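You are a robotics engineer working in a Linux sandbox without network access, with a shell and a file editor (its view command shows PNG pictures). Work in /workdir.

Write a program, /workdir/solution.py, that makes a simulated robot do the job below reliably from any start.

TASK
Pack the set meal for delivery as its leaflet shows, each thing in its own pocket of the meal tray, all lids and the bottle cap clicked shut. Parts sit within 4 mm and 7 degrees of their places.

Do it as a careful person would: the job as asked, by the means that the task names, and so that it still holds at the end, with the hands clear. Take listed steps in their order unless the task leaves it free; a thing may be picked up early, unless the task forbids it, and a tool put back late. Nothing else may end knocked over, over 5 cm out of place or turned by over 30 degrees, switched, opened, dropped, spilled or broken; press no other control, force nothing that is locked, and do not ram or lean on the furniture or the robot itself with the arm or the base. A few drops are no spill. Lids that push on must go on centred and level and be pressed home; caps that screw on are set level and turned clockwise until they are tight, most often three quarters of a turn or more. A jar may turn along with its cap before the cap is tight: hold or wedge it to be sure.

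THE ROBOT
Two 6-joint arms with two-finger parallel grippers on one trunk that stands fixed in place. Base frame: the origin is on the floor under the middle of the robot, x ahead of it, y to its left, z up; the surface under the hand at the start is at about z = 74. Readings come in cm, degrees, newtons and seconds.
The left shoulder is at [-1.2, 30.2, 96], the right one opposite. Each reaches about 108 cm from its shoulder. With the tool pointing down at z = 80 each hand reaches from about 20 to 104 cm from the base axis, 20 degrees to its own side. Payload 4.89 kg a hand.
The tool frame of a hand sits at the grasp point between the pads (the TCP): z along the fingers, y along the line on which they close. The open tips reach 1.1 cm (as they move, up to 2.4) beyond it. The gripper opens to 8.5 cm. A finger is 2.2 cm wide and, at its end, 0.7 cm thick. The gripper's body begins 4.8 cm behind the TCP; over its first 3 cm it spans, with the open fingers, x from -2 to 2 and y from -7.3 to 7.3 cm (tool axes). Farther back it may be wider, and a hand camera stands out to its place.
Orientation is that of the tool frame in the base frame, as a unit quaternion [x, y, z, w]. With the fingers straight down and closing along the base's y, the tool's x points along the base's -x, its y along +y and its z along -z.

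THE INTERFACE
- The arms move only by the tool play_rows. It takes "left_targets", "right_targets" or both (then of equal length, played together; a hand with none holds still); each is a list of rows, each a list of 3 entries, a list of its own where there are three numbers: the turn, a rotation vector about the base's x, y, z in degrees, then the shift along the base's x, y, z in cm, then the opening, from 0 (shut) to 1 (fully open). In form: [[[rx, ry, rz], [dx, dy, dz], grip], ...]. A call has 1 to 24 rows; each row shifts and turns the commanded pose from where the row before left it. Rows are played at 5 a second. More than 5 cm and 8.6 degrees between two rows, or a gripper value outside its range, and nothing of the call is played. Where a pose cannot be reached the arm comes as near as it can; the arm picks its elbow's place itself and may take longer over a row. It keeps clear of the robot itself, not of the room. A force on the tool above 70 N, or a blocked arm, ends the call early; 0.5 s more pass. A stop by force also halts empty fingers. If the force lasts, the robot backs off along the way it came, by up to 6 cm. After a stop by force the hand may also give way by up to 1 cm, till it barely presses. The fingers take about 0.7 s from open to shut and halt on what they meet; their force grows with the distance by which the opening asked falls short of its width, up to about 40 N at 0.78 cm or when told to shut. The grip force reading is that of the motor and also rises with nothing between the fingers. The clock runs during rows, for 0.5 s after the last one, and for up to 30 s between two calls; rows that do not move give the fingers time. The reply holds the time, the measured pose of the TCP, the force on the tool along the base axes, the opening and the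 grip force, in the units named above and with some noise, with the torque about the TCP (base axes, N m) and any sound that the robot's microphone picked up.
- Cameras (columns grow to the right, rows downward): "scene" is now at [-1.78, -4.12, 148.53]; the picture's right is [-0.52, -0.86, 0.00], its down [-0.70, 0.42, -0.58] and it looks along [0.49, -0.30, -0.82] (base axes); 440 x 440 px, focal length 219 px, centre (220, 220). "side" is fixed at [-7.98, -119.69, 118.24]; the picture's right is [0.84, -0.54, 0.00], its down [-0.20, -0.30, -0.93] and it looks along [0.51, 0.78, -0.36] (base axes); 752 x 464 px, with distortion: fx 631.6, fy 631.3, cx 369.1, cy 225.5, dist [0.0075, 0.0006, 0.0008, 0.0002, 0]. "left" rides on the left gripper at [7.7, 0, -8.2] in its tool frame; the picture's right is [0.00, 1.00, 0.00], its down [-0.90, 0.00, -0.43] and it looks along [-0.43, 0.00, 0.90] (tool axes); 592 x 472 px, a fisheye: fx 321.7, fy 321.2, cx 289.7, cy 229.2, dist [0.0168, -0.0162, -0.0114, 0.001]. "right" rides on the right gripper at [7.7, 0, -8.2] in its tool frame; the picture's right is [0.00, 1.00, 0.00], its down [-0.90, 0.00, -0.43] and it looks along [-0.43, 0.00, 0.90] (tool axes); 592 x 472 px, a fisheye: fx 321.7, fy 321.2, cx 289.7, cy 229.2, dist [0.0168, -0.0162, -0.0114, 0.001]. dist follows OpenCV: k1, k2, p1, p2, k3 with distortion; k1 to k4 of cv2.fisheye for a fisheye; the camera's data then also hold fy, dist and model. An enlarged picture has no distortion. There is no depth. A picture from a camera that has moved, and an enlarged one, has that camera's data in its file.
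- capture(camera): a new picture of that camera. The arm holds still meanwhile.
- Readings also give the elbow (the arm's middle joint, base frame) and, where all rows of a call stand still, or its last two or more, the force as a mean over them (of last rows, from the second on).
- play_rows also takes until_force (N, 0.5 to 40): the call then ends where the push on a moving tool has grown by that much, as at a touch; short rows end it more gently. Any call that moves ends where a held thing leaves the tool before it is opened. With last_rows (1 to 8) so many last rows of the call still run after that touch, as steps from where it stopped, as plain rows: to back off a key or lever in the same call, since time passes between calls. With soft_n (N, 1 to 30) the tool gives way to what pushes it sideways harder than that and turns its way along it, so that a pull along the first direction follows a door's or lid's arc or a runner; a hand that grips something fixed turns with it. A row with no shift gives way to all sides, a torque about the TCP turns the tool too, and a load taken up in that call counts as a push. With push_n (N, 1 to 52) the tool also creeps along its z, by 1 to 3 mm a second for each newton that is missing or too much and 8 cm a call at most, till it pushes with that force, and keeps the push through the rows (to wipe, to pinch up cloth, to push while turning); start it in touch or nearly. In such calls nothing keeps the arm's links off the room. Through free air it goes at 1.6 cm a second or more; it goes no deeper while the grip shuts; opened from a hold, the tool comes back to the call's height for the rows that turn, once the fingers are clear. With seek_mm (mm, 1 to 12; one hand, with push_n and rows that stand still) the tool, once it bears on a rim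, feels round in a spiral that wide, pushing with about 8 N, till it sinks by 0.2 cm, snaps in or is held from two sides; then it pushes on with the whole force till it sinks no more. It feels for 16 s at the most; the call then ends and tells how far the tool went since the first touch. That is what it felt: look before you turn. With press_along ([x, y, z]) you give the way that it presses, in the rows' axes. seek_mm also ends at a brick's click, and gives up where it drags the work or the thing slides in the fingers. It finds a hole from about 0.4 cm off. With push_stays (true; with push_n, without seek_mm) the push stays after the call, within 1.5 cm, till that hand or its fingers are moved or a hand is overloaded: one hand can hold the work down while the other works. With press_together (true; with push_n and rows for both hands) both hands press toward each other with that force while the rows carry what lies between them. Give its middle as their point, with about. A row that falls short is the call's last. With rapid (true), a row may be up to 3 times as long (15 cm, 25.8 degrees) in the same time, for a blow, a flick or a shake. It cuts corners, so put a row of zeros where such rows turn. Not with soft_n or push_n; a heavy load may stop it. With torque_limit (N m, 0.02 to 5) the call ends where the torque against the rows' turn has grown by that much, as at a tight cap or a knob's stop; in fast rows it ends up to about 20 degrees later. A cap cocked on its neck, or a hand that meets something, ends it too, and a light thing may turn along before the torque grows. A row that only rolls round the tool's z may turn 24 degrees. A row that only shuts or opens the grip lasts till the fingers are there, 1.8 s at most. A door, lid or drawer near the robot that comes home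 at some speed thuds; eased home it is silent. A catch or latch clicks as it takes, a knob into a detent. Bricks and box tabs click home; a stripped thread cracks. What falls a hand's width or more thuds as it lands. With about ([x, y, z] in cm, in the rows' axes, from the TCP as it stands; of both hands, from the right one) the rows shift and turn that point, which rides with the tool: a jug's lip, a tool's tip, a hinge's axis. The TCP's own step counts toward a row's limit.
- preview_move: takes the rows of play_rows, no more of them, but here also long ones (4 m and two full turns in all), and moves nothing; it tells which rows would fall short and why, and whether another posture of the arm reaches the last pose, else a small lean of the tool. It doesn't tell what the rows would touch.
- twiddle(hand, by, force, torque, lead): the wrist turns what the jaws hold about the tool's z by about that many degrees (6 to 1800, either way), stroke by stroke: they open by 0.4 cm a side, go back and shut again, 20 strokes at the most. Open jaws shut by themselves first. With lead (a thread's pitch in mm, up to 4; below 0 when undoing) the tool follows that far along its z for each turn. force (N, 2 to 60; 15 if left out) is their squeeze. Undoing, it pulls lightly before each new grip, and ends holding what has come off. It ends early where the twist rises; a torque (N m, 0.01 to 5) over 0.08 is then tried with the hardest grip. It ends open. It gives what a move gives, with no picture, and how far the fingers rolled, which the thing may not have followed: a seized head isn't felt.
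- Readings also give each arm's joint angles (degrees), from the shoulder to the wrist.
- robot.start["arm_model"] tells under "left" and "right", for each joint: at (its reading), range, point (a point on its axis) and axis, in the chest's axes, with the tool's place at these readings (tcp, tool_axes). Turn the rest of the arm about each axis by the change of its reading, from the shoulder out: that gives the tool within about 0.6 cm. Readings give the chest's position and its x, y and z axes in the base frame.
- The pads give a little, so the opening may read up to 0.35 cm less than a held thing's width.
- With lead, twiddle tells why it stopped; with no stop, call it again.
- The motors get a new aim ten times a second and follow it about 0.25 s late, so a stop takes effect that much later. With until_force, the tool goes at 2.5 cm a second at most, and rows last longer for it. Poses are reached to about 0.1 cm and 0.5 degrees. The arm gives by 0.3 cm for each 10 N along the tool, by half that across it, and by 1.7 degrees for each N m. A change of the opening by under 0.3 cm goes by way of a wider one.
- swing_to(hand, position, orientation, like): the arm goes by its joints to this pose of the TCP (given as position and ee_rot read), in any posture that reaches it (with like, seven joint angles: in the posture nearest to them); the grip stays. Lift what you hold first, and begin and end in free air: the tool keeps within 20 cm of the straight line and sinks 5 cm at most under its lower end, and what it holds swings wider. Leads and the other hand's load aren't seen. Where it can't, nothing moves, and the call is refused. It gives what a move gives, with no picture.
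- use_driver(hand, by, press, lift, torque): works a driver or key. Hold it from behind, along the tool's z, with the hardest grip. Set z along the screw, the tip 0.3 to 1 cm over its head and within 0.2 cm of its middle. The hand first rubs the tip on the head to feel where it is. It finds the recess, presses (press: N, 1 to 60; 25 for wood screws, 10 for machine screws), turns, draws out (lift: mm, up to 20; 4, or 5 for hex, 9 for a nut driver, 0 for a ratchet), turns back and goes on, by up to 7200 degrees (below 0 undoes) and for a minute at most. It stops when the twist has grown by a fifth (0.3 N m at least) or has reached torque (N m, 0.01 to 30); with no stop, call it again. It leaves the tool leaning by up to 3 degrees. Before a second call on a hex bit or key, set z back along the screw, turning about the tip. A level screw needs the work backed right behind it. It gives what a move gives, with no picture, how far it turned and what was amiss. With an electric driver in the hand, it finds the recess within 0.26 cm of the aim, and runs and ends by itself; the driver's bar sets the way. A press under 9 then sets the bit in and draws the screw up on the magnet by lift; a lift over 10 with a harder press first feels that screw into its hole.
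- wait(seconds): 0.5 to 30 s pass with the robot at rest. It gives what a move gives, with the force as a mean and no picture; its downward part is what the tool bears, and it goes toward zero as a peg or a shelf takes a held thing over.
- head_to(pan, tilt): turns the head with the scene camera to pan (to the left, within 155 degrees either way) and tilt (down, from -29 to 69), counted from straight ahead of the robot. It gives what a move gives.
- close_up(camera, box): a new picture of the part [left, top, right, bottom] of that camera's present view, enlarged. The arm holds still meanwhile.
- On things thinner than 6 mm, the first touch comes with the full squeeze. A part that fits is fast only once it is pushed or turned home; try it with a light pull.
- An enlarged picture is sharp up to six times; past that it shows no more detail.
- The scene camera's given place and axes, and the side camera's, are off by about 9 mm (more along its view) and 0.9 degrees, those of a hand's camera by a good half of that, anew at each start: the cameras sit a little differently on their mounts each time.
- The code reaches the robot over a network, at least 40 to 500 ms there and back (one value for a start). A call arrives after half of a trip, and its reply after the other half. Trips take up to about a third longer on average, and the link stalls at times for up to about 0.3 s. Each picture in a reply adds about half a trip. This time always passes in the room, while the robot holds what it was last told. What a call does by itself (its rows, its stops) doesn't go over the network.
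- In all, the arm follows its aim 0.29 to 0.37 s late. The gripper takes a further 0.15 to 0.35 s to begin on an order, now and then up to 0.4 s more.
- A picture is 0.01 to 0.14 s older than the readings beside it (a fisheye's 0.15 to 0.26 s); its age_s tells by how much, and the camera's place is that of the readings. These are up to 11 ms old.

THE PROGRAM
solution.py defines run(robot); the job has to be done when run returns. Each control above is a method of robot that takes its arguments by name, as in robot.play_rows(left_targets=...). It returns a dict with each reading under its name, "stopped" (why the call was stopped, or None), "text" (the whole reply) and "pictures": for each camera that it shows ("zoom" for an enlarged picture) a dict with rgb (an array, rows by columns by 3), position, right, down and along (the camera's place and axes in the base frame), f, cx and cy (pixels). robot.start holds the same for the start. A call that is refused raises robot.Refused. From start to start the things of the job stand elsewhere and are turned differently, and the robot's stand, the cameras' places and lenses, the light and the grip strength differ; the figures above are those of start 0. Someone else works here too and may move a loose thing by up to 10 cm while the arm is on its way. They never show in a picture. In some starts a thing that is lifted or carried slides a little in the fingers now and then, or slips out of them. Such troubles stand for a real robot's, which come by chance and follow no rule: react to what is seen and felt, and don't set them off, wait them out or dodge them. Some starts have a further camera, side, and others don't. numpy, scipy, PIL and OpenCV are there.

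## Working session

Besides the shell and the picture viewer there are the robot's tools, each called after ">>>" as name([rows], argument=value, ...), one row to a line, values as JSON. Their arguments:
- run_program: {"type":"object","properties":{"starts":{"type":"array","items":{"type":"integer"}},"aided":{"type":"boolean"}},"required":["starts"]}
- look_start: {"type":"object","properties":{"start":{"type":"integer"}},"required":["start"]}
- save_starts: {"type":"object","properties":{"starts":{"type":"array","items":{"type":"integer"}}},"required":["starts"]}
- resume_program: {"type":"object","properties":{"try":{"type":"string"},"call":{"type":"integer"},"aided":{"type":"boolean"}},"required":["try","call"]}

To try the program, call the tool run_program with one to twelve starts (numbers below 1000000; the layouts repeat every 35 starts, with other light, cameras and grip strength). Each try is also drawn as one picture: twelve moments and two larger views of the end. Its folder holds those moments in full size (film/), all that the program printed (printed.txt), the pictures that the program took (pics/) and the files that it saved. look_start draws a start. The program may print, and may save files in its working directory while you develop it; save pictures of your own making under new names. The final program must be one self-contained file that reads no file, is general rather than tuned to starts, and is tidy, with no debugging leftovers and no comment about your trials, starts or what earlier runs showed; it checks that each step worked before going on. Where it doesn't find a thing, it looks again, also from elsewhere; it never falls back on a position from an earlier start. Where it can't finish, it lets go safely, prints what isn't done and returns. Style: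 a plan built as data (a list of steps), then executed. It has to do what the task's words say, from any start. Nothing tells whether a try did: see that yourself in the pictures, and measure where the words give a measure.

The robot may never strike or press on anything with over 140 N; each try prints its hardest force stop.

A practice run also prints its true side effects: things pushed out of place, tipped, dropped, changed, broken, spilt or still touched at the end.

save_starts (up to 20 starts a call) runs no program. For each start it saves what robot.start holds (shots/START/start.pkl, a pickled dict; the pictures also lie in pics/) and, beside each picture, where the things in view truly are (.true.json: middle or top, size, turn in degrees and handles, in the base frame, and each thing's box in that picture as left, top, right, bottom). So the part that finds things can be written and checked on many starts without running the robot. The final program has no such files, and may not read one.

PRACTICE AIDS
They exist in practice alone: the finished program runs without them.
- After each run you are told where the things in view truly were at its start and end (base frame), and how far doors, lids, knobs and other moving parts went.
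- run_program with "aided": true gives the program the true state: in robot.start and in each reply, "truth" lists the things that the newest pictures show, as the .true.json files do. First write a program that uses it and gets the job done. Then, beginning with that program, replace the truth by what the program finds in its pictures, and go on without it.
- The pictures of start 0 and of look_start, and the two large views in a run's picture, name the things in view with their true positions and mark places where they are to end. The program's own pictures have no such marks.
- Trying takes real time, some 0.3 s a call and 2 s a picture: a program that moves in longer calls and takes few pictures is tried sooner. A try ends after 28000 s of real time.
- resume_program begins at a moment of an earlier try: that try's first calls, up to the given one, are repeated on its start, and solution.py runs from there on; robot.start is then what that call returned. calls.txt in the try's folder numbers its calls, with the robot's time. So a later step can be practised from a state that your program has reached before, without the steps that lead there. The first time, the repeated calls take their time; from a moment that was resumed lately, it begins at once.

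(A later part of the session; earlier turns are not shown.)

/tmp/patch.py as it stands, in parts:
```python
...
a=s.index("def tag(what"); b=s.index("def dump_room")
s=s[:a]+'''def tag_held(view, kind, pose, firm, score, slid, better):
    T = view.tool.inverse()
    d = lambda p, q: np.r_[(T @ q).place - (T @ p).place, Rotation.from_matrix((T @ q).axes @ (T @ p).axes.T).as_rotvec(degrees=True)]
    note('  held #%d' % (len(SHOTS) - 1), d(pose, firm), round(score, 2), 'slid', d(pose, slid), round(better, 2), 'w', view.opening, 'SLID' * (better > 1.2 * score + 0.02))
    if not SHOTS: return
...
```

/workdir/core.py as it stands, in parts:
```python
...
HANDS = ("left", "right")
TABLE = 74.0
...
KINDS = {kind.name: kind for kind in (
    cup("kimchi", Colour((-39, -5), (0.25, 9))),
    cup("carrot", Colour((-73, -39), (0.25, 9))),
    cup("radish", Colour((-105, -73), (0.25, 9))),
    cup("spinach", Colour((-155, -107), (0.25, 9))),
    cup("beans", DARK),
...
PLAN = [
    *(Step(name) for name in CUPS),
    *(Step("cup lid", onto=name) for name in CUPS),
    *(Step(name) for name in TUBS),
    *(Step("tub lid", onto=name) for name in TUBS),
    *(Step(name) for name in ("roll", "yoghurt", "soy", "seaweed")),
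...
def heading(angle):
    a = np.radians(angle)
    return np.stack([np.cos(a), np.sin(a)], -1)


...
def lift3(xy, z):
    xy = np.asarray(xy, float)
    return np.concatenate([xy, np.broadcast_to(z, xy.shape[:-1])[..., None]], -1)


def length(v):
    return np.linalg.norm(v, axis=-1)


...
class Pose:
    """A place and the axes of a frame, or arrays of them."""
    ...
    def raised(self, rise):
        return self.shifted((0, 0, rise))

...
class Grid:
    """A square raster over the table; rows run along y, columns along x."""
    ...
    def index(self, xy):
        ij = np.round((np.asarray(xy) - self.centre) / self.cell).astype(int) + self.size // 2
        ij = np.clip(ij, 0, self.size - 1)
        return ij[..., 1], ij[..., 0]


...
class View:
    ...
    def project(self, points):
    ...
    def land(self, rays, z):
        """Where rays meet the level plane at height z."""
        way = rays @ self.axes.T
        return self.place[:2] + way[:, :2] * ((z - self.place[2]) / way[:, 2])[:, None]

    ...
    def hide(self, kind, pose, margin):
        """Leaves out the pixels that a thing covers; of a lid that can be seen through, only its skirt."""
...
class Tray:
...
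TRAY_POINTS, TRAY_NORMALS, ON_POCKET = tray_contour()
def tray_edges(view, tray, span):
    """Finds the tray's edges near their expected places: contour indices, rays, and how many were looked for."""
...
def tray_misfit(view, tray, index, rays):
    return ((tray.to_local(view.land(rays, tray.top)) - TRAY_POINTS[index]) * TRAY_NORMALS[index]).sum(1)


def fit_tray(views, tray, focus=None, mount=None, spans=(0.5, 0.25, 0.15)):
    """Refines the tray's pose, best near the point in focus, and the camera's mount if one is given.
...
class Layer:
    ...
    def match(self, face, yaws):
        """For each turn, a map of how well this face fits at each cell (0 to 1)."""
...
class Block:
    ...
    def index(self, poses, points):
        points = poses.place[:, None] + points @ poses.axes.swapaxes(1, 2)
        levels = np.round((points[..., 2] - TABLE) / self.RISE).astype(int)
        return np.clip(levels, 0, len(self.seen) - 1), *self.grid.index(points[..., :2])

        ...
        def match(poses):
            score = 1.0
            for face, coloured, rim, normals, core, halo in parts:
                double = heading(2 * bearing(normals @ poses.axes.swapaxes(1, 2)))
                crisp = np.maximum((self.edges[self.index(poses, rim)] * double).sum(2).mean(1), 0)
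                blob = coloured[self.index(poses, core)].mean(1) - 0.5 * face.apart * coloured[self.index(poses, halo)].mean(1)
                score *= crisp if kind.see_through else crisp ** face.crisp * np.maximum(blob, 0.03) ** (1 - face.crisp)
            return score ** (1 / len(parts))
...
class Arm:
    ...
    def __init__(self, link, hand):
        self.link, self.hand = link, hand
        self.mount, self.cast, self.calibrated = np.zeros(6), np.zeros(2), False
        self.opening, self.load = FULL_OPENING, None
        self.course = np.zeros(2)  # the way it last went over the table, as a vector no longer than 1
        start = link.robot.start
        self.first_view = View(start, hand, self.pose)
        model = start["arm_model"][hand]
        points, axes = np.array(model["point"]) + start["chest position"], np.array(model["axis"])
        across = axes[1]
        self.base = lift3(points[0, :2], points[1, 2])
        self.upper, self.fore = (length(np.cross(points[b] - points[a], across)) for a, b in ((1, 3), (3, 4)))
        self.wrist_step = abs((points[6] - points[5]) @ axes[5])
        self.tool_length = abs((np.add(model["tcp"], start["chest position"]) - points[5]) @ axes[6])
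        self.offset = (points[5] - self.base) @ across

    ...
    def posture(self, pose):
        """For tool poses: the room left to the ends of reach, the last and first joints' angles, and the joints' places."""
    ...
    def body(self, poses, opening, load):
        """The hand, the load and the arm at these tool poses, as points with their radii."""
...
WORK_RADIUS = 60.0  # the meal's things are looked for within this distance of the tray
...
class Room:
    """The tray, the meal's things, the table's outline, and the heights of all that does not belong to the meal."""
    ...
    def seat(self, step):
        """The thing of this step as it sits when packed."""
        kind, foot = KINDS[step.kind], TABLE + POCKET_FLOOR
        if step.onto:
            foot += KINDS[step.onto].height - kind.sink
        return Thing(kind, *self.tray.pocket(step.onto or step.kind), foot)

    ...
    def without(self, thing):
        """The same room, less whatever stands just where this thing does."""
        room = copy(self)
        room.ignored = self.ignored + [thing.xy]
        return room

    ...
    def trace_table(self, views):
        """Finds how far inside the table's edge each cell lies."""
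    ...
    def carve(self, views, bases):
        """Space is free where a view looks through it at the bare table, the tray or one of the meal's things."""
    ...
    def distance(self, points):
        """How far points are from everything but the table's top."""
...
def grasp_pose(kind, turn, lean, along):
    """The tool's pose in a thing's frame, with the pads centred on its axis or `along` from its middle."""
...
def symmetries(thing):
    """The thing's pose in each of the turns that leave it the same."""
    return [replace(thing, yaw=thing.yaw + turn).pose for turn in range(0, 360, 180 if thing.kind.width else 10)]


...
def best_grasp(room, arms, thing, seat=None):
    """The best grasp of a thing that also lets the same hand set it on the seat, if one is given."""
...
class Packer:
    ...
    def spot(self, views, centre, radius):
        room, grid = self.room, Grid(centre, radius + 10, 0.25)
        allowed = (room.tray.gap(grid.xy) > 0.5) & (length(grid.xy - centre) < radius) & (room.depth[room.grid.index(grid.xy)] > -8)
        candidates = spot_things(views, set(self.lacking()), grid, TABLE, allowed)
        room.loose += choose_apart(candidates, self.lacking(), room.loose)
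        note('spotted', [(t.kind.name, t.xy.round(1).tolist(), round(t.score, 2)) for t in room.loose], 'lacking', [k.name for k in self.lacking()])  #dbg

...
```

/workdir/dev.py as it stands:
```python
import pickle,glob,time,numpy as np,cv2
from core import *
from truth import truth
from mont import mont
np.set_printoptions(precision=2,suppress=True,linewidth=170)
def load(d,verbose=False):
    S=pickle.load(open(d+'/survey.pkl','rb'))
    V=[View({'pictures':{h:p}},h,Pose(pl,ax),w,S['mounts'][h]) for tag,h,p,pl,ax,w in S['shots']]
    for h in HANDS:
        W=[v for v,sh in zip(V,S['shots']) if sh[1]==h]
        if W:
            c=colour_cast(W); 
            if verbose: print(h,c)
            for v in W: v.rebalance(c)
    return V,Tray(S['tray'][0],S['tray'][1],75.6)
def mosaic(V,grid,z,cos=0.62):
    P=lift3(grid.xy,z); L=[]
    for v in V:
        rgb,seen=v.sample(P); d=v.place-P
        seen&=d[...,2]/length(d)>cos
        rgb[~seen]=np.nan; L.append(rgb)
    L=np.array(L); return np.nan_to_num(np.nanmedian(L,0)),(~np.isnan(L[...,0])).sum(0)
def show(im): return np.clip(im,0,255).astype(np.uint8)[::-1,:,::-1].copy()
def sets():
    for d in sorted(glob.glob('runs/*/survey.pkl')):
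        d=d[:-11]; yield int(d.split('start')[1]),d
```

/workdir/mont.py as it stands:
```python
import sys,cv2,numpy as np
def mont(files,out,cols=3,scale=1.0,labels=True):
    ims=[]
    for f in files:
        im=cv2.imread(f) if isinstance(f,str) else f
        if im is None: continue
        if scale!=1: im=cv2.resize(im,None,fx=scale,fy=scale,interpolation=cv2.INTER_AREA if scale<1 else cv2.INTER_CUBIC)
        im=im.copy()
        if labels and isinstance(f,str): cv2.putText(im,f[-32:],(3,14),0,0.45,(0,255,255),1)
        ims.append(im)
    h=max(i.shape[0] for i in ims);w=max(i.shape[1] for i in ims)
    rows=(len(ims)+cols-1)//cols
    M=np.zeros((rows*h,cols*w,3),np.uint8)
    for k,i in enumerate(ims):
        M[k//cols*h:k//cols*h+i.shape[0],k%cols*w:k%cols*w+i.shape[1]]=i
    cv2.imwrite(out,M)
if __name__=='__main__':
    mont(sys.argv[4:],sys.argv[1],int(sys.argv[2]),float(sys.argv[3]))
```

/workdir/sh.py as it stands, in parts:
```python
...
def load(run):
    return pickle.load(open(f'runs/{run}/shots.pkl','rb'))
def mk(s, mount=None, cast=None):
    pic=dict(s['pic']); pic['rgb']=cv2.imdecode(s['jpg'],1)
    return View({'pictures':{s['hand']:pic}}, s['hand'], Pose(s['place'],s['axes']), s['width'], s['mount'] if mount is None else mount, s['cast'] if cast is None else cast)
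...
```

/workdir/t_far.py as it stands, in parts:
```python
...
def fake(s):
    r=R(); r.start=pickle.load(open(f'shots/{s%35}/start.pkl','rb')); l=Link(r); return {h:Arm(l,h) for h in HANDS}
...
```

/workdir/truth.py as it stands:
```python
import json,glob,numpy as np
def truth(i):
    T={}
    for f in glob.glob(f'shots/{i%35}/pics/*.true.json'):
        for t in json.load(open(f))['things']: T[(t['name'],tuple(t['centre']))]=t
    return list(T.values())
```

View /tmp/a.png

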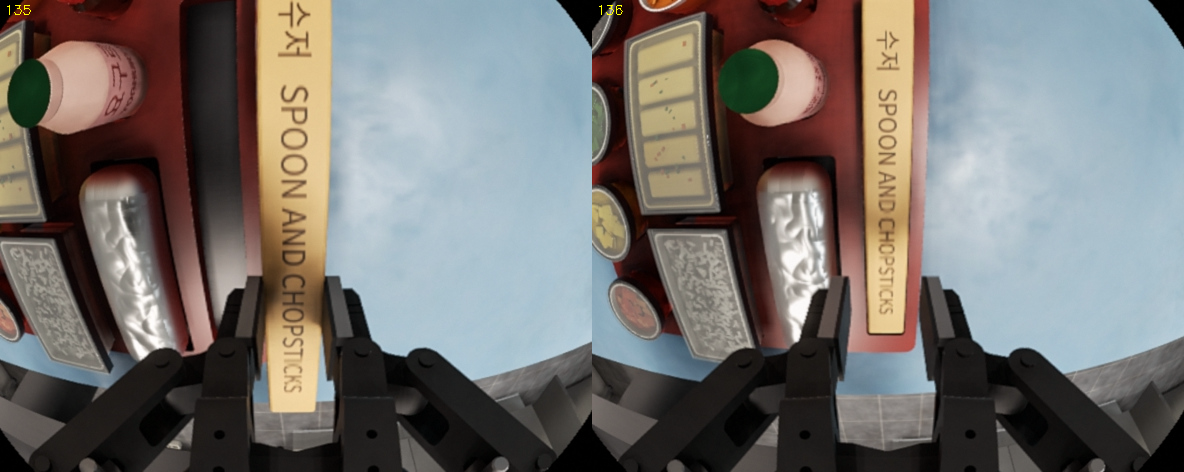

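```bash
cd /workdir; export OPENBLAS_NUM_THREADS=1; cat > t_stat.py <<'E'
import sys,glob,re,collections
from sh import *
st=collections.defaultdict(list); tr=[]
for r in sorted(sum((glob.glob('runs/%s_*'%a) for a in sys.argv[1:]),[])):
    d=load(r[5:])
    for i,s in enumerate(d['shots']):
        for t in s['tags']:
            if t[0]=='placed':
                st[t[1]['kind']].append((length(t[2]['xy']-t[1]['xy']),t[2]['score'],r[5:],i))
    for l in open(r+'/log.txt'):
        m=re.match(r'  tray \[(.*)\] (\S+) (\S+) (\d+)',l)
        if m: tr.append((length(np.array(m[1].split(),float)),float(m[2]),float(m[3]),int(m[4]),r[5:]))
for k,v in st.items():
    v.sort(reverse=True)
    print(k,len(v),'med %.2f'%np.median([x[0] for x in v]),'minfit %.2f'%min(x[1] for x in v),[('%.2f %.2f'%x[:2],x[2],x[3]) for x in v[:3]])
tr.sort(reverse=True)
print(len(tr),np.percentile([t[0] for t in tr],[50,90,95,98]))
for t in tr[:25]: print('%.2f'%t[0],*t[1:],end=' | ')
print(); print(sorted([(t[2],t[3],t[4]) for t in tr])[:25])
E
python t_stat.py 014 015; python t_stat.py 016 | tail -4
```

```text
kimchi 12 med 0.06 minfit 0.62 [('0.19 0.73', '014_start4', 23), ('0.13 0.70', '014_start16', 22), ('0.09 0.69', '014_start11', 22)]
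radish 12 med 0.06 minfit 0.65 [('0.13 0.71', '014_start4', 26), ('0.13 0.70', '014_start9', 26), ('0.13 0.67', '014_start1', 30)]
spinach 12 med 0.05 minfit 0.62 [('0.12 0.74', '014_start9', 29), ('0.12 0.70', '015_start17', 32), ('0.08 0.67', '015_start9', 29)]
beans 12 med 0.09 minfit 0.64 [('0.16 0.65', '015_start2', 32), ('0.15 0.72', '014_start9', 32), ('0.13 0.69', '014_start1', 36)]
carrot 12 med 0.07 minfit 0.65 [('0.17 0.67', '015_start9', 35), ('0.16 0.71', '014_start4', 35), ('0.12 0.68', '015_start2', 35)]
cup lid 60 med 0.11 minfit 0.37 [('0.21 0.46', '014_start4', 41), ('0.19 0.44', '014_start1', 45), ('0.19 0.45', '014_start9', 50)]
rice 12 med 0.07 minfit 0.61 [('0.13 0.78', '014_start4', 53), ('0.09 0.68', '014_start11', 52), ('0.08 0.65', '014_start16', 57)]
omelette 11 med 0.08 minfit 0.63 [('0.16 0.65', '014_start16', 60), ('0.14 0.74', '014_start4', 56), ('0.13 0.75', '014_start9', 56)]
tub lid 22 med 0.11 minfit 0.27 [('1.11 0.34', '014_start19', 62), ('0.92 0.31', '014_start11', 62), ('0.81 0.35', '014_start19', 65)]
roll 11 med 0.11 minfit 0.40 [('0.58 0.45', '014_start16', 70), ('0.34 0.40', '014_start19', 68), ('0.33 0.49', '014_start11', 65)]
yoghurt 10 med 0.09 minfit 0.57 [('0.13 0.57', '015_start16', 76), ('0.13 0.65', '015_start17', 80), ('0.12 0.69', '015_start0', 63)]
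soy 10 med 0.06 minfit 0.44 [('0.11 0.46', '014_start4', 71), ('0.10 0.56', '015_start1', 79), ('0.09 0.44', '014_start16', 80)]
seaweed 10 med 0.11 minfit 0.19 [('0.46 0.66', '014_start19', 77), ('0.39 0.52', '015_start17', 86), ('0.16 0.35', '015_start1', 82)]
cap 10 med 0.06 minfit 0.38 [('0.14 0.60', '015_start1', 85), ('0.11 0.55', '015_start2', 82), ('0.08 0.53', '014_start16', 96)]
cutlery 10 med 0.07 minfit 0.59 [('0.28 0.71', '014_start4', 81), ('0.13 0.73', '014_start16', 103), ('0.13 0.79', '015_start0', 80)]
248 [0.04 0.2  0.23 0.26]
0.40 -0.99 0.88 120 015_start17 | 0.30 -0.1 0.98 130 015_start9 | 0.29 0.16 0.95 83 014_start11 | 0.28 0.14 0.93 100 015_start16 | 0.27 -0.17 0.88 224 015_start16 | 0.26 0.11 1.0 241 015_start9 | 0.26 0.13 0.93 97 014_start16 | 0.25 0.3 0.9 87 014_start19 | 0.25 -0.29 0.84 188 014_start19 | 0.24 -0.15 0.85 229 014_start19 | 0.24 -0.08 0.63 104 015_start16 | 0.24 0.14 0.87 91 015_start9 | 0.23 -0.15 0.86 224 014_start16 | 0.23 0.11 0.93 292 014_start16 | 0.23 0.13 0.9 280 015_start16 | 0.23 -0.18 0.61 96 014_start11 | 0.23 0.21 0.88 66 014_start19 | 0.22 0.34 0.89 257 014_start1 | 0.22 -0.65 0.61 84 014_start19 | 0.21 0.27 0.89 83 014_start19 | 0.21 0.06 0.97 118 014_start9 | 0.21 0.13 0.97 99 015_start17 | 0.20 0.21 0.99 175 015_start2 | 0.20 -0.11 0.8 168 015_start16 | 0.20 -0.19 0.81 121 015_start17 | 
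[(0.59, 98, '015_start17'), (0.61, 74, '015_start17'), (0.61, 84, '014_start19'), (0.61, 96, '014_start11'), (0.62, 68, '015_start2'), (0.62, 150, '015_start17'), (0.63, 69, '014_start11'), (0.63, 74, '014_start11'), (0.63, 104, '015_start16'), (0.64, 75, '015_start16'), (0.65, 74, '015_start1'), (0.65, 77, '014_start4'), (0.65, 79, '014_start11'), (0.66, 110, '014_start16'), (0.67, 73, '014_start16'), (0.67, 180, '014_start16'), (0.68, 188, '015_start16'), (0.69, 135, '015_start17'), (0.7, 78, '014_start19'), (0.7, 112, '014_start4'), (0.7, 136, '015_start17'), (0.71, 82, '014_start16'), (0.71, 95, '014_start1'), (0.71, 110, '014_start4'), (0.72, 75, '015_start9')]
cutlery 6 med 0.12 minfit 0.58 [('0.41 0.65', '016_start41', 136), ('0.14 0.72', '016_start40', 180), ('0.12 0.59', '016_start47', 167)]
192 [0.03 0.09 0.17 0.37]
1.16 0.9 0.14 23 016_start40 | 0.67 -1.26 0.06 10 016_start43 | 0.64 0.07 0.04 7 016_start40 | 0.37 0.08 0.84 215 016_start43 | 0.37 -0.26 0.04 9 016_start43 | 0.36 0.12 0.75 69 016_start41 | 0.33 -0.71 0.94 238 016_start42 | 0.23 0.2 0.54 36 016_start40 | 0.21 -0.81 0.1 5 016_start42 | 0.19 -0.24 0.99 126 016_start42 | 0.16 0.31 0.85 267 016_start42 | 0.14 -0.68 0.81 85 016_start40 | 0.13 0.06 0.7 80 016_start42 | 0.11 2.55 0.29 20 016_start38 | 0.11 0.09 0.75 157 016_start42 | 0.10 -0.34 0.84 165 016_start40 | 0.10 -0.09 0.73 77 016_start38 | 0.09 0.15 0.64 34 016_start47 | 0.09 0.07 0.8 151 016_start38 | 0.09 -0.15 0.85 395 016_start47 | 0.08 0.2 0.83 308 016_start43 | 0.08 0.09 0.64 28 016_start47 | 0.08 0.11 0.58 25 016_start47 | 0.08 -0.15 0.95 42 016_start42 | 0.07 0.02 0.8 103 016_start40 | 
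[(0.04, 7, '016_start40'), (0.04, 9, '016_start43'), (0.06, 10, '016_start43'), (0.1, 5, '016_start42'), (0.14, 23, '016_start40'), (0.29, 20, '016_start38'), (0.45, 49, '016_start40'), (0.52, 24, '016_start47'), (0.52, 35, '016_start40'), (0.54, 36, '016_start40'), (0.56, 24, '016_start47'), (0.57, 25, '016_start47'), (0.58, 25, '016_start47'), (0.58, 25, '016_start47'), (0.58, 25, '016_start47'), (0.58, 25, '016_start47'), (0.58, 45, '016_start40'), (0.6, 25, '016_start47'), (0.6, 26, '016_start47'), (0.6, 28, '016_start47'), (0.6, 100, '016_start43'), (0.6, 111, '016_start43'), (0.61, 76, '016_start43'), (0.62, 26, '016_start47'), (0.62, 28, '016_start47')]
```

```bash
cd /workdir; export OPENBLAS_NUM_THREADS=1; cat > t_tray.py <<'E'
import sys
from sh import *
run,i=sys.argv[1],int(sys.argv[2])
d=load(run); s=d['shots'][i]; v=mk(s)
T=[t for t in s['truth'] if 'tray' in t['name']][0]
tray=Tray(np.array(d['room']['tray'][0]),d['room']['tray'][1],75.6)
if len(sys.argv)>4: tray=Tray(np.array(T['centre'][:2]),T['yaw'],75.6)
room=Room(tray); room.done=PLAN[:int(sys.argv[3])]
for t in s['tags']:
    if t[0]=='held': v.hide(KINDS[t[1]],Pose(*t[4]),0.1)
for t in room.packed: v.hide(t.kind,t.pose,0.05)
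new,_,share,count=fit_tray([v],tray,room.seat(PLAN[int(sys.argv[3])]).xy); print(new.xy-tray.xy,new.yaw-tray.yaw,share,count)
idx,rays,n=tray_edges(v,tray,0.5)
m=tray_misfit(v,tray,idx,rays)
c=np.abs(TRAY_NORMALS[idx][:,0])>0.7
print(np.c_[TRAY_POINTS[idx][c],TRAY_NORMALS[idx][c],m[c]])
im=v.picture['rgb'].copy(); im[v.usable==0]//=2
im=cv2.resize(im,None,fx=2,fy=2)
for p,mm in zip(v.project(lift3(v.land(rays,75.6),75.6)),m): cv2.circle(im,tuple((p*2+.5).astype(int)),2,(0,255,0) if abs(mm)<0.15 else (255,255,0),-1)
cv2.imwrite('/tmp/a.png',im[...,::-1])
E
python t_tray.py 016_start41 135 19
```

```text
[0.21 0.05] 0.06826260363994896 0.8125 65
[]
```

View /tmp/a.png

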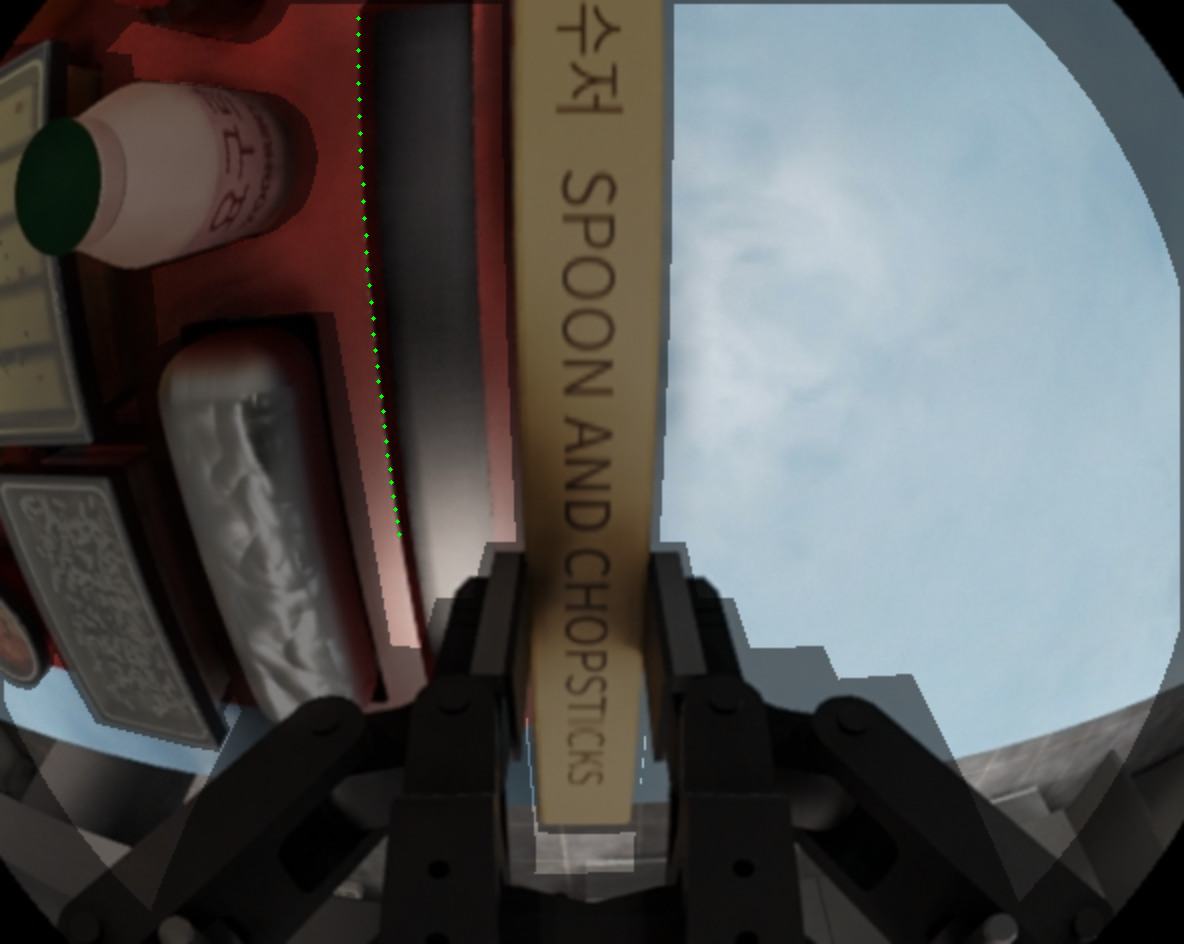

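```bash
cd /workdir; for r in 015_start9 015_start16 015_start17 014_start19; do echo $r; grep -E "^calibrated" runs/$r/log.txt | cut -c1-60; awk '/^==/{arm=($0~/ left /)?"L":"R"} /^  tray/{sub(/  tray /,""); split($0,a,"]"); printf "%s%s%s] ", (arm!=last?"\n   "arm:""), "", (arm!=last?a[1]:""); last=arm}' runs/$r/log.txt | tr -d '\n' | sed 's/\(\] \)\+/] /g'; echo; done
```

```text
015_start9
calibrated right [75.18 -5.38] -1.64 [ 0.16  0.06 -0.3   0.3
calibrated left [75.35 -5.25] -1.75 [-0.11  0.38 -0.18 -0.11
   L[0.03 0.02]    R[-0.22 -0.14]    L[0.24 0.18]    R[-0.19 -0.06]    L[0.19 0.02]    R[-0.19 -0.14] 
015_start16
calibrated right [68.83 -1.51] -45.02 [ 0.11 -0.24 -0.49  0.
calibrated left [68.64 -1.61] -45.14 [ 0.   -0.05  0.02  0.4
   L[0.04 0.01]    R[0.21 0.09]    L[-0.23 -0.14]    R[0.16 0.08]    L[-0.17 -0.06]    R[0.15 0.05]    L[-0.19 -0.07]    R[0.23 0.16]    L[-0.2  -0.13]    R[0.12 0.09] 
015_start17
calibrated left [67.03 12.76] -44.98 [ 0.43 -0.35 -0.43  0.1
calibrated right [67.01 12.59] -44.88 [-0.59  0.56 -0.87 -0.
   L[-0.01  0.18]    R[ 0.   -0.18]    L[0.07 0.19]    R[ 0.01 -0.18]    L[0.06 0.17]    R[-0.06 -0.2 ]    L[0.08 0.08] 
014_start19
calibrated right [66.86 -8.49] -44.84 [-0.63  0.39  0.89 -0.
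calibrated left [67.02 -8.41] -45.14 [ 0.   -0.01  0.01 -0. 
   L[-0.01 -0.  ]    R[-0.13 -0.13]    L[0.16 0.18]    R[-0.15 -0.17]    L[0.2  0.15]    R[-0.19 -0.1 ]    L[0.   0.22]    R[-0.24 -0.08] 
```

```bash
cd /workdir; export OPENBLAS_NUM_THREADS=1; cat t_far.py; ls shots; python - <<'E'
import json,glob,numpy as np
for s in sorted(int(p.split('/')[1]) for p in glob.glob('shots/*')):
    T={}
    for f in glob.glob(f'shots/{s}/pics/*.true.json'):
        d=json.load(open(f)); d=d if isinstance(d,list) else d.get('things',d)
        for t in d: T[(t['name'],round(t['centre'][0]),round(t['centre'][1]))]=t
    out=[]
    for t in T.values():
        c=np.array(t['centre'][:2]); r=[np.hypot(*(c-b)) for b in ((6,42),(6,-42))]
        k=int(np.argmin(r)); b=np.degrees(np.arctan2(*(c-((6,42),(6,-42))[k])[::-1]))
        if min(r)>90: out.append('%s r%.0f/%.0f rel%.0f'%(t['name'][:10],min(r),max(r),(t['yaw']-b+90)%180-90))
    print(s,len(T),out)
E
```

```text
from dev import *
class R: pass
def fake(s):
    r=R(); r.start=pickle.load(open(f'shots/{s%35}/start.pkl','rb')); l=Link(r); return {h:Arm(l,h) for h in HANDS}
if __name__=='__main__':
    from t_find import NM
    A=fake(0); a=A['right']; print(a.base,a.upper,a.fore,a.wrist_step,a.tool_length,a.offset)
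    items=[]
    for s in range(20):
        for t in truth(s):
            if t['name'] in NM:
                k=KINDS[NM[t['name']]]; items.append((s,k,np.array(t['centre'][:2]),t['yaw']+(90 if k.name=='seaweed' else 0)))
    for s,d in sets():
        F=pickle.load(open(d+'/found.pkl','rb'))
        for x in [x for x in F if x.kind.name=='tub lid'][:2]: items.append((s,x.kind,x.xy,x.yaw))
    for s,k,xy,yaw in sorted(items,key=lambda i:i[0]):
        r=min(length(xy-a.base[:2]) for a in A.values())
        if r<91: continue
        o=''
        for al in (0,15,30):
            best=None
            for lean in (0,10,20,30,35,40,45,50,55):
                room=-99
                for a in A.values():
                  for y0 in ((yaw,yaw+180) if k.width else range(0,360,15)):
                    for sg in (-1,1):
                      for off in ((0,k.length/2-1.5,1.5-k.length/2) if k.width else (0,)):
                        P=Pose.of([0,0,0],y0+sg*al,lean)
                        tip=lift3(xy+off*heading(y0),74+k.hold+1.1*np.sin(np.radians(lean)))
                        P.place=tip-tip_reach(k.width or k.length)*P.axes[:,2]
                        rm,roll=a.posture(P.place,P.axes)[:2]
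                        if abs(roll)<172: room=max(room,rm)
                if room>0.3: best=lean;break
            o+=' a%d: %s (%.1f)'%(al,best,room)
        print(s,k.name,round(r),round(wrap(yaw-bearing(xy-[6,-42]),180)),o)
0
1
10
11
12
13
14
15
16
17
18
19
2
3
4
5
6
7
8
9
0 16 []
1 16 []
2 16 ['cutlery bo r90/121 rel72']
3 16 []
4 16 ['rolled ome r94/121 rel28']
5 16 []
6 16 []
7 16 []
8 16 []
9 16 ['yoghurt dr r96/115 rel-10']
10 16 ['rice tub r106/110 rel-43', 'cutlery bo r100/102 rel-63']
11 16 ['cutlery bo r100/105 rel12']
12 16 []
13 16 []
14 16 []
15 16 ['cutlery bo r98/118 rel-51']
16 16 ['cutlery bo r102/110 rel76']
17 16 ['rice tub r91/92 rel-65', 'cutlery bo r104/105 rel-21']
18 16 ['kimchi cup r93/122 rel-77']
19 16 ['cutlery bo r102/117 rel-17']
```

```bash
cd /workdir; export OPENBLAS_NUM_THREADS=1; cat dev.py | head -40; cat t_route.py; ls runs/010_start45 runs/008_start10; ls shots/10/pics
```

```text
import pickle,glob,time,numpy as np,cv2
from core import *
from truth import truth
from mont import mont
np.set_printoptions(precision=2,suppress=True,linewidth=170)
def load(d,verbose=False):
    S=pickle.load(open(d+'/survey.pkl','rb'))
    V=[View({'pictures':{h:p}},h,Pose(pl,ax),w,S['mounts'][h]) for tag,h,p,pl,ax,w in S['shots']]
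    for h in HANDS:
        W=[v for v,sh in zip(V,S['shots']) if sh[1]==h]
        if W:
            c=colour_cast(W); 
            if verbose: print(h,c)
            for v in W: v.rebalance(c)
    return V,Tray(S['tray'][0],S['tray'][1],75.6)
def mosaic(V,grid,z,cos=0.62):
    P=lift3(grid.xy,z); L=[]
    for v in V:
        rgb,seen=v.sample(P); d=v.place-P
        seen&=d[...,2]/length(d)>cos
        rgb[~seen]=np.nan; L.append(rgb)
    L=np.array(L); return np.nan_to_num(np.nanmedian(L,0)),(~np.isnan(L[...,0])).sum(0)
def show(im): return np.clip(im,0,255).astype(np.uint8)[::-1,:,::-1].copy()
def sets():
    for d in sorted(glob.glob('runs/*/survey.pkl')):
        d=d[:-11]; yield int(d.split('start')[1]),d
import sys, time, pickle
from sh import *
from dev import mosaic, show
from t_far import fake
np.set_printoptions(precision=1,suppress=True,linewidth=170)
def room_of(run):
    d=load(run); r=d['room']; R=Room(Tray(r['tray'][0],r['tray'][1],75.6))
    R.grid=Grid(r['centre'],76.0,1.0); R.depth=r['depth']; R.loose=[thing(t) for t in r['loose']]
    V=[mk(s,r['mounts'][s['hand']],r['casts'][s['hand']]) for s in d['shots'][:r['n']]]
    R.carve(V,[np.array([6,42]),np.array([6,-42])]); return R,V,r
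def put(arm,pose,width):
    arm.link.reading=dict(arm.link.reading); rd=arm.link.reading
    rd[arm.hand+'_position']=pose.place; rd[arm.hand+'_ee_rot']=Rotation.from_matrix(pose.axes).as_quat(); rd[arm.hand+'_opening']=width
if __name__=='__main__':
  run=sys.argv[1]; R,V,r=room_of(run); A=list(fake(int(run.split('start')[1])).values())
  for a in A: a.calibrated=r['cal'].get(a.hand)
  g=Grid(R.grid.centre,58,0.125); im=np.ascontiguousarray(np.clip(mosaic(V,g,75)[0],0,255).astype(np.uint8))
  H=R.heights[R.grid.index(g.xy)]; im[(H>0)&(H<26)&((np.indices(H.shape).sum(0)%4)==0)]=(255,0,255)
  P=Packer.__new__(Packer); P.room=R
  for step in PLAN:
    seat=R.seat(step); T=[t for t in R.loose if t.kind is seat.kind]
    G=[x for x in (best_grasp(R,A,t,seat) for t in T) if x]
    if not G: R.loose.remove(T[0]); R.done.append(step); continue
    x=min(G,key=lambda x:x.cost); a=x.arm; a.load=None; a.opening=x.opening
    t0=time.time(); w0=route(R,a,(x.thing.pose@x.pose).raised(x.rise)); t1=time.time()
    put(a,x.thing.pose@x.pose,x.span); R.loose.remove(x.thing); a.load=Load(seat.kind,x.pose.inverse(),x.span); a.opening=0
    goal=P.lookout(a,best_release(R,a,a.load,seat)[0]@x.pose)
    t2=time.time(); w=route(R,a,goal); t3=time.time()
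    feet=np.array([(p@a.load.pose).place for p in w]); gaps=R.clearance(a,Pose.stack(w),x.span,a.load)
    print('%-8s %s n %d/%d rows %d t %.2f %.2f mingap %.1f'%(step.kind,a.hand[0],len(w0),len(w),len(a.rows_through(w)),t1-t0,t3-t2,gaps[1:].min()),' '.join('%.0f'%h for h in feet[:,2]-74))
    for p,q in zip(feet,feet[1:]):
        h=np.clip((p[2]-75)/6,0,1); f=lambda p: tuple(int(v) for v in g.index(p[:2])[::-1])
        cv2.line(im,f(p),f(q),(int(255*h),int(255*(1-h)),0),2)
    put(a,goal,x.span); a.load=None; R.done.append(step)
  cv2.imwrite('/tmp/a.png',show(im))
runs/008_start10:
calls.txt
film.png
found.pkl
printed.txt
solution.py
survey.pkl

runs/010_start45:
calls.txt
film.png
found.pkl
printed.txt
solution.py
survey.pkl
000_left.json
000_left.png
000_left.true.json
000_right.json
000_right.png
000_right.true.json
000_scene.json
000_scene.png
000_scene.true.json
000_side.json
000_side.png
000_side.true.json
```

>>> look_start(start=10)

```text
time_s: 0.0
left_position: [50.26, 24.82, 106.77]
left_ee_rot: [0.0, 1.0, 0.0, 0.0]
left_wrist_force: [-0.4, -0.1, 0.3]
left_wrist_torque: [0.01, 0.02, 0.01]
left_opening: 8.52
left_finger_force: 0.0
left_joint angles: [4.8, -4.0, 0.0, 104.9, 100.9, 90.0, 4.8]
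left_elbow: [3.14, 41.38, 138.26]
right_position: [66.18, -26.76, 107.78]
right_ee_rot: [0.0, 1.0, 0.0, 0.0]
right_wrist_force: [-0.7, -0.3, 0.8]
right_wrist_torque: [0.02, -0.01, 0.02]
right_opening: 8.52
right_finger_force: 0.0
right_joint angles: [1.7, 16.0, 0.0, 81.2, 97.2, 90.0, 1.7]
right_elbow: [17.74, -41.01, 137.03]
chest position: [0.0, 0.0, 95.99]
chest axes: [[1.0, 0.0, 0.0], [0.0, 1.0, 0.0], [0.0, 0.0, 1.0]]
head pan, tilt: [4.3, 51.8]
pictures: runs/017_start10/pics/000_scene.png, runs/017_start10/pics/000_right.png, runs/017_start10/pics/000_left.png, runs/017_start10/pics/000_side.png
```

View /workdir/runs/017_start10/pics/000_side.png

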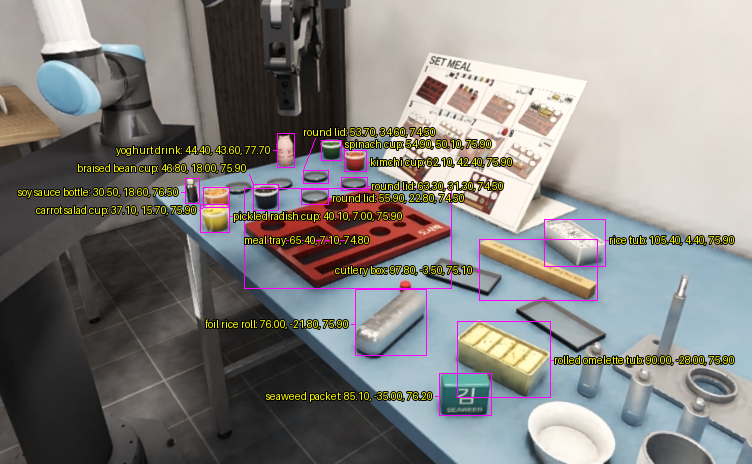

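```bash
cd /workdir; export OPENBLAS_NUM_THREADS=1; cat > t_mos2.py <<'E'
import sys
from dev import *
d=sys.argv[1]; V,tray=load(d); F=pickle.load(open(d+'/found.pkl','rb'))
g=Grid(tray.xy,56,0.125); im=np.ascontiguousarray(np.clip(mosaic(V,g,76)[0],0,255).astype(np.uint8))
f=lambda p: tuple(int(v) for v in g.index(np.array(p))[::-1])
for b,c in (((6,42),(255,255,0)),((6,-42),(255,0,255))):
    for r in (92.5,106):
        P=np.array(b)+r*heading(np.arange(-90,90,.5))
        for p in P:
            if np.abs(p-g.centre).max()<56: cv2.circle(im,f(p),1,c,-1)
cv2.imwrite('/tmp/a.png',show(im)); print(tray)
for t in F[:22]:
    if t.kind.name in('rice','cutlery'): print(t.kind.name,t.xy,t.yaw)
E
python t_mos2.py runs/010_start45
```

```text
Tray(xy=array([65.54,  7.16]), yaw=44.2931605586353, top=75.6)
cutlery [97.79 -3.34] 141.0
rice [105.29   4.41] 114.0/workdir/dev.py:22: RuntimeWarning: All-NaN slice encountered
  L=np.array(L); return np.nan_to_num(np.nanmedian(L,0)),(~np.isnan(L[...,0])).sum(0)
```

View /tmp/a.png

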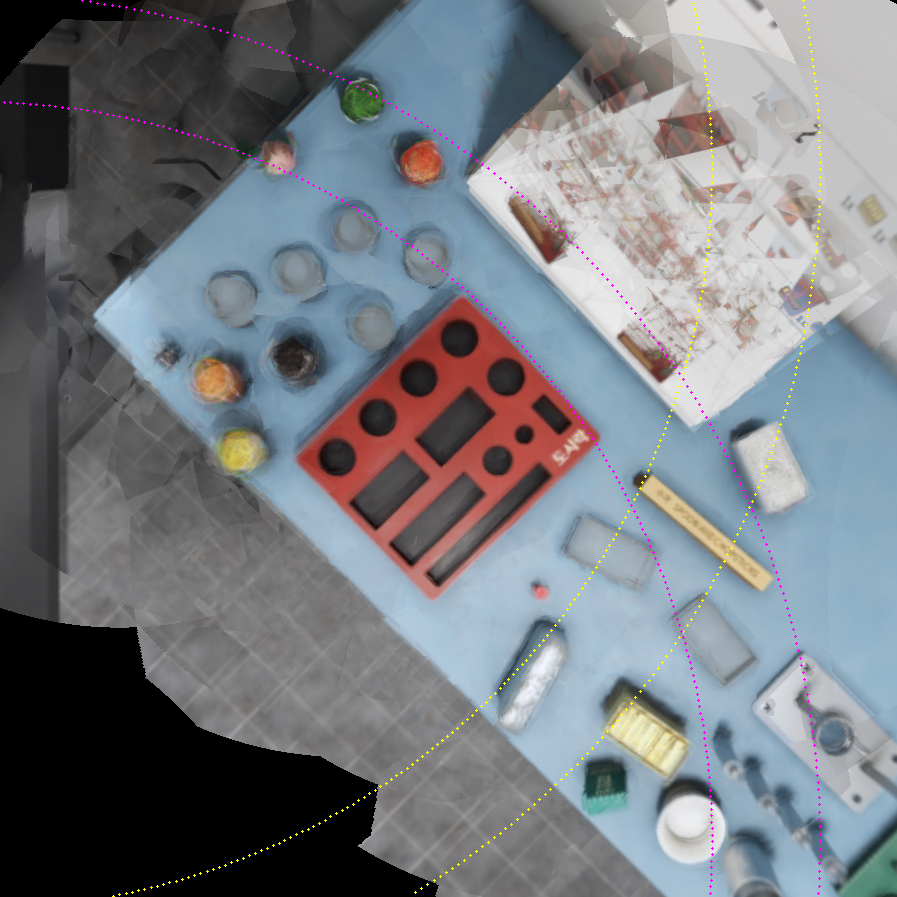

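```bash
cd /workdir; export OPENBLAS_NUM_THREADS=1; cat t_plan.py; cat > t_far2.py <<'E'
import sys
from dev import *
from t_far import fake
d=sys.argv[1]; V,tray=load(d); A=list(fake(int(d.split('start')[1])).values())
R=Room(tray); R.trace_table(V)
P=Packer.__new__(Packer); P.room=R; P.spot(V,tray.xy,WORK_RADIUS); R.trace_table(V); R.carve(V,[a.base for a in A])
pickle.dump(R,open('/tmp/room10.pkl','wb'))
E
python t_far2.py runs/010_start45; cat > t_far3.py <<'E'
from dev import *
from t_far import fake
R=pickle.load(open('/tmp/room10.pkl','rb')); A=list(fake(10).values())
for a in A: a.calibrated=True
t=[t for t in R.loose if t.kind.name=='rice'][0]; k=t.kind; room=R.without(t)
print(t, best_grasp(R,A,t))
print(A[0].tool_length,A[0].wrist_step,A[0].upper,A[0].fore)
for a in A:
  for turn in (0,12,24,30,36,-12,-24,-30,-36):
    o=''
    for lean in (30,40,48,56,64):
        best=(-99,)
        for along in (-3.4,0,3.4):
          for st in symmetries(t):
            p=st@grasp_pose(k,turn,lean,along)
            sp=min(a.posture(p)[0],a.posture(p.raised(4))[0]); 
            if sp>best[0]: 
                pts,rad=a.body(p,8.5,None); dist=np.minimum(room.distance(pts),pts[:,2]-TABLE+np.where(rad>0,0,1))-rad
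                best=(sp,dist.min(),int(dist.argmin())-len(dist))
        o+=' | %d: %.1f %.1f %d'%(lean,*best)
    print(a.hand,turn,o)
E
python t_far3.py
```

```text
from t_far import *
import sys,core
def room_of(s,d):
    V,tray=load(d); R=Room(tray); F=pickle.load(open(d+'/found.pkl','rb'))
    F=[replace(f,kind=KINDS[f.kind.name]) for f in F]
    R.loose=choose_apart(F,[KINDS[p.kind] for p in PLAN],[]); R.trace_table(V); R.carve(V,[np.array([6,42]),np.array([6,-42])])
    return R
def dry(s,R,A):
    o='%d: '%s; t0=time.time()
    for step in PLAN:
        seat=R.seat(step); T=[t for t in R.loose if t.kind is seat.kind]
        G=[g for g in (best_grasp(R,A,t,seat) for t in T) if g]
        if not G:
            G=[g for g in (best_grasp(R,A,t) for t in T) if g]
            if not G: o+='[%s UNREACHABLE] '%step.kind; R.loose.remove(T[0]); R.done.append(step); continue
            g=min(G,key=lambda g:g.cost); st=next(stopovers(R,A,g,seat),None)
            o+='[RELAY %s %s l%.0f y%.0f c%.1f -> %s] '%(step.kind,g.arm.hand[0],g.pose.lean,wrap(g.pose.yaw,180),g.cost,st and (st[0].xy.round(),st[0].yaw,round(st[1],1)))
            R.loose.remove(g.thing); R.done.append(step); continue
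        g=min(G,key=lambda g:g.cost); R.loose.remove(g.thing); R.done.append(step)
        o+='%s %s%s %.1f, '%(step.kind[:4],g.arm.hand[0],'%+.0f'%g.pose.lean if abs(g.pose.lean)>1 else '',g.cost)
    print(o,'%.0fs'%(time.time()-t0),flush=True)
if __name__=='__main__':
  for s,d in list(sets())[:9]:
    if len(sys.argv)>1 and str(s) not in sys.argv[1:]: continue
    R=room_of(s,d); A=list(fake(s).values())
    for a in A: a.calibrated=length(R.tray.xy-a.base[:2])<88
    dry(s,R,A)
Thing(kind=Kind(name='rice', length=10.0, width=5.2, height=3.8, hold=1.8, widest=(3.0, 3.8), faces=(Face(z=3.8, length=10.0, width=5.2, colour=Colour(hue=None, saturation=(-1, 0.13), light=(0.04, 9), tint=(-9, 0.5)), crisp=0.5, apart=1.0),), rings=(Ring(z=3.8, length=10.08, width=5.255, corner=0.6, side='all', inside=1, bulge=0.0), Ring(z=3.76, length=9.79, width=4.995, corner=0.5, side='all', inside=2, bulge=0.0)), count=1, sink=1.2000000000000002, see_through=False, sides=()), xy=array([105.29,   4.41]), yaw=114.0, foot=74.0, score=0.8611828684806824) None
24.211337000000007 10.004665000000001 42.50399606740053 39.20566013017636
left 0  | 30: -3.8 -10.2 -7 | 40: -1.8 -13.1 -7 | 48: -1.0 -14.2 -5 | 56: -0.7 -14.7 -7 | 64: -1.3 -14.0 -7
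left 12  | 30: -2.2 -11.1 -6 | 40: 0.0 -14.3 -6 | 48: 1.0 -15.0 -6 | 56: 1.2 -14.4 -6 | 64: 0.5 -14.8 -7
left 24  | 30: -1.0 -11.1 -6 | 40: 1.4 -12.1 -6 | 48: 2.4 -12.8 -6 | 56: 2.7 -13.5 -6 | 64: 2.1 -14.3 -6
left 30  | 30: -0.6 -10.1 -6 | 40: 1.8 -10.7 -6 | 48: 2.9 -11.2 -6 | 56: 3.2 -11.8 -6 | 64: 2.7 -12.5 -6
left 36  | 30: -0.4 -9.0 -6 | 40: 2.1 -9.3 -6 | 48: 3.2 -9.6 -6 | 56: 3.6 -10.0 -6 | 64: 3.1 -10.6 -6
left -12  | 30: -5.8 -9.3 -8 | 40: -4.3 -12.0 -5 | 48: -3.6 -13.1 -7 | 56: -3.2 -14.3 -4 | 64: -3.4 -14.1 -4
left -24  | 30: -8.3 -8.2 -8 | 40: -7.4 -10.3 -8 | 48: -6.9 -12.6 -4 | 56: -6.7 -13.2 -8 | 64: -6.7 -13.7 -3
left -30  | 30: -9.6 -7.7 -8 | 40: -9.1 -9.6 -2 | 48: -8.9 -11.8 -2 | 56: -8.9 -13.2 -3 | 64: -9.1 -12.7 -3
left -36  | 30: -11.0 -7.5 -9 | 40: -11.0 -9.2 -2 | 48: -11.1 -11.0 -2 | 56: -11.3 -12.3 -3 | 64: -11.9 -11.7 -9
right 0  | 30: -18.0 0.1 -6 | 40: -18.3 -2.1 -6 | 48: -18.6 -2.5 -6 | 56: -19.1 -3.3 -5 | 64: -19.6 -9.4 -1
right 12  | 30: -15.6 -1.7 -1 | 40: -15.1 -4.2 -1 | 48: -15.1 -3.8 -1 | 56: -15.2 -5.1 -1 | 64: -15.7 -5.7 -1
right 24  | 30: -13.1 0.1 -1 | 40: -12.2 -0.9 -1 | 48: -11.9 -0.4 -1 | 56: -12.2 -1.3 -1 | 64: -13.0 -1.7 -1
right 30  | 30: -12.0 1.3 -1 | 40: -10.9 0.8 -1 | 48: -10.6 1.4 -1 | 56: -10.8 0.9 -1 | 64: -11.8 -0.4 -1
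right 36  | 30: -11.0 2.5 -1 | 40: -9.7 2.5 -1 | 48: -9.2 2.6 -93 | 56: -9.5 2.0 -93 | 64: -10.5 -0.9 -3
right -12  | 30: -15.2 1.7 -6 | 40: -14.6 1.0 -6 | 48: -14.3 -1.3 -6 | 56: -14.2 -4.0 -6 | 64: -14.3 -5.2 -6
right -24  | 30: -12.7 2.5 -168 | 40: -11.4 0.5 -6 | 48: -10.7 -2.3 -6 | 56: -10.4 -3.3 -6 | 64: -10.4 -3.0 -6
right -30  | 30: -11.5 2.2 -168 | 40: -9.9 0.8 -6 | 48: -9.2 -1.3 -6 | 56: -8.9 -1.7 -6 | 64: -9.2 -1.6 -6
right -36  | 30: -10.5 1.9 -168 | 40: -8.7 1.4 -6 | 48: -7.9 0.0 -6 | 56: -7.6 -0.2 -6 | 64: -8.1 -1.4 -6
```

```bash
cd /workdir; export OPENBLAS_NUM_THREADS=1; python - <<'E'
from dev import *
from t_far import fake
s=pickle.load(open('shots/10/start.pkl','rb'))
for h in HANDS:
    m=s['arm_model'][h]
    for k in m: print(h,k,np.round(m[k],2).tolist())
R=pickle.load(open('/tmp/room10.pkl','rb'))
g=Grid(np.array([85.,15]),30,1.0); H=R.heights[R.grid.index(g.xy)]
for row,y in zip(H[::-2],g.xy[::-2,0,1]): print('%3.0f'%y,' '.join('%2d'%h if h else ' .' for h in row[::2]))
print('   ',' '.join('%2d'%(x%100) for x in g.xy[0,::2,0]))
E
```

```text
left at [4.82, -3.98, 0.0, 104.89, 100.92, 89.97, 4.84]
left range [[-170.0, 170.0], [-95.0, 112.0], [0.0, 0.0], [2.0, 164.0], [-66.0, 273.0], [-170.0, 170.0], [-175.0, 175.0]]
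left point [[6.0, 42.0, 0.0], [4.84, 28.25, 0.0], [4.84, 28.25, 0.0], [3.0, 41.55, 42.4], [41.36, 38.32, 34.98], [40.29, 25.66, 34.98], [50.26, 24.82, 24.98]]
left axis [[0.0, 0.0, -1.0], [0.08, 1.0, 0.0], [0.0, 0.0, 0.0], [0.08, 1.0, 0.0], [-0.08, -1.0, 0.0], [1.0, -0.08, 0.0], [-0.0, 0.0, 1.0]]Traceback (most recent call last):
  File "<stdin>", line 6, in <module>
    return _wrapfunc(a, 'round', decimals=decimals, out=out)
    return _wrapit(obj, method, *args, **kwds)
    result = getattr(arr, method)(*args, **kwds)
numpy._core._exceptions._UFuncOutputCastingError: Cannot cast ufunc 'multiply' output from dtype('float64') to dtype('bool') with casting rule 'same_kind'
```

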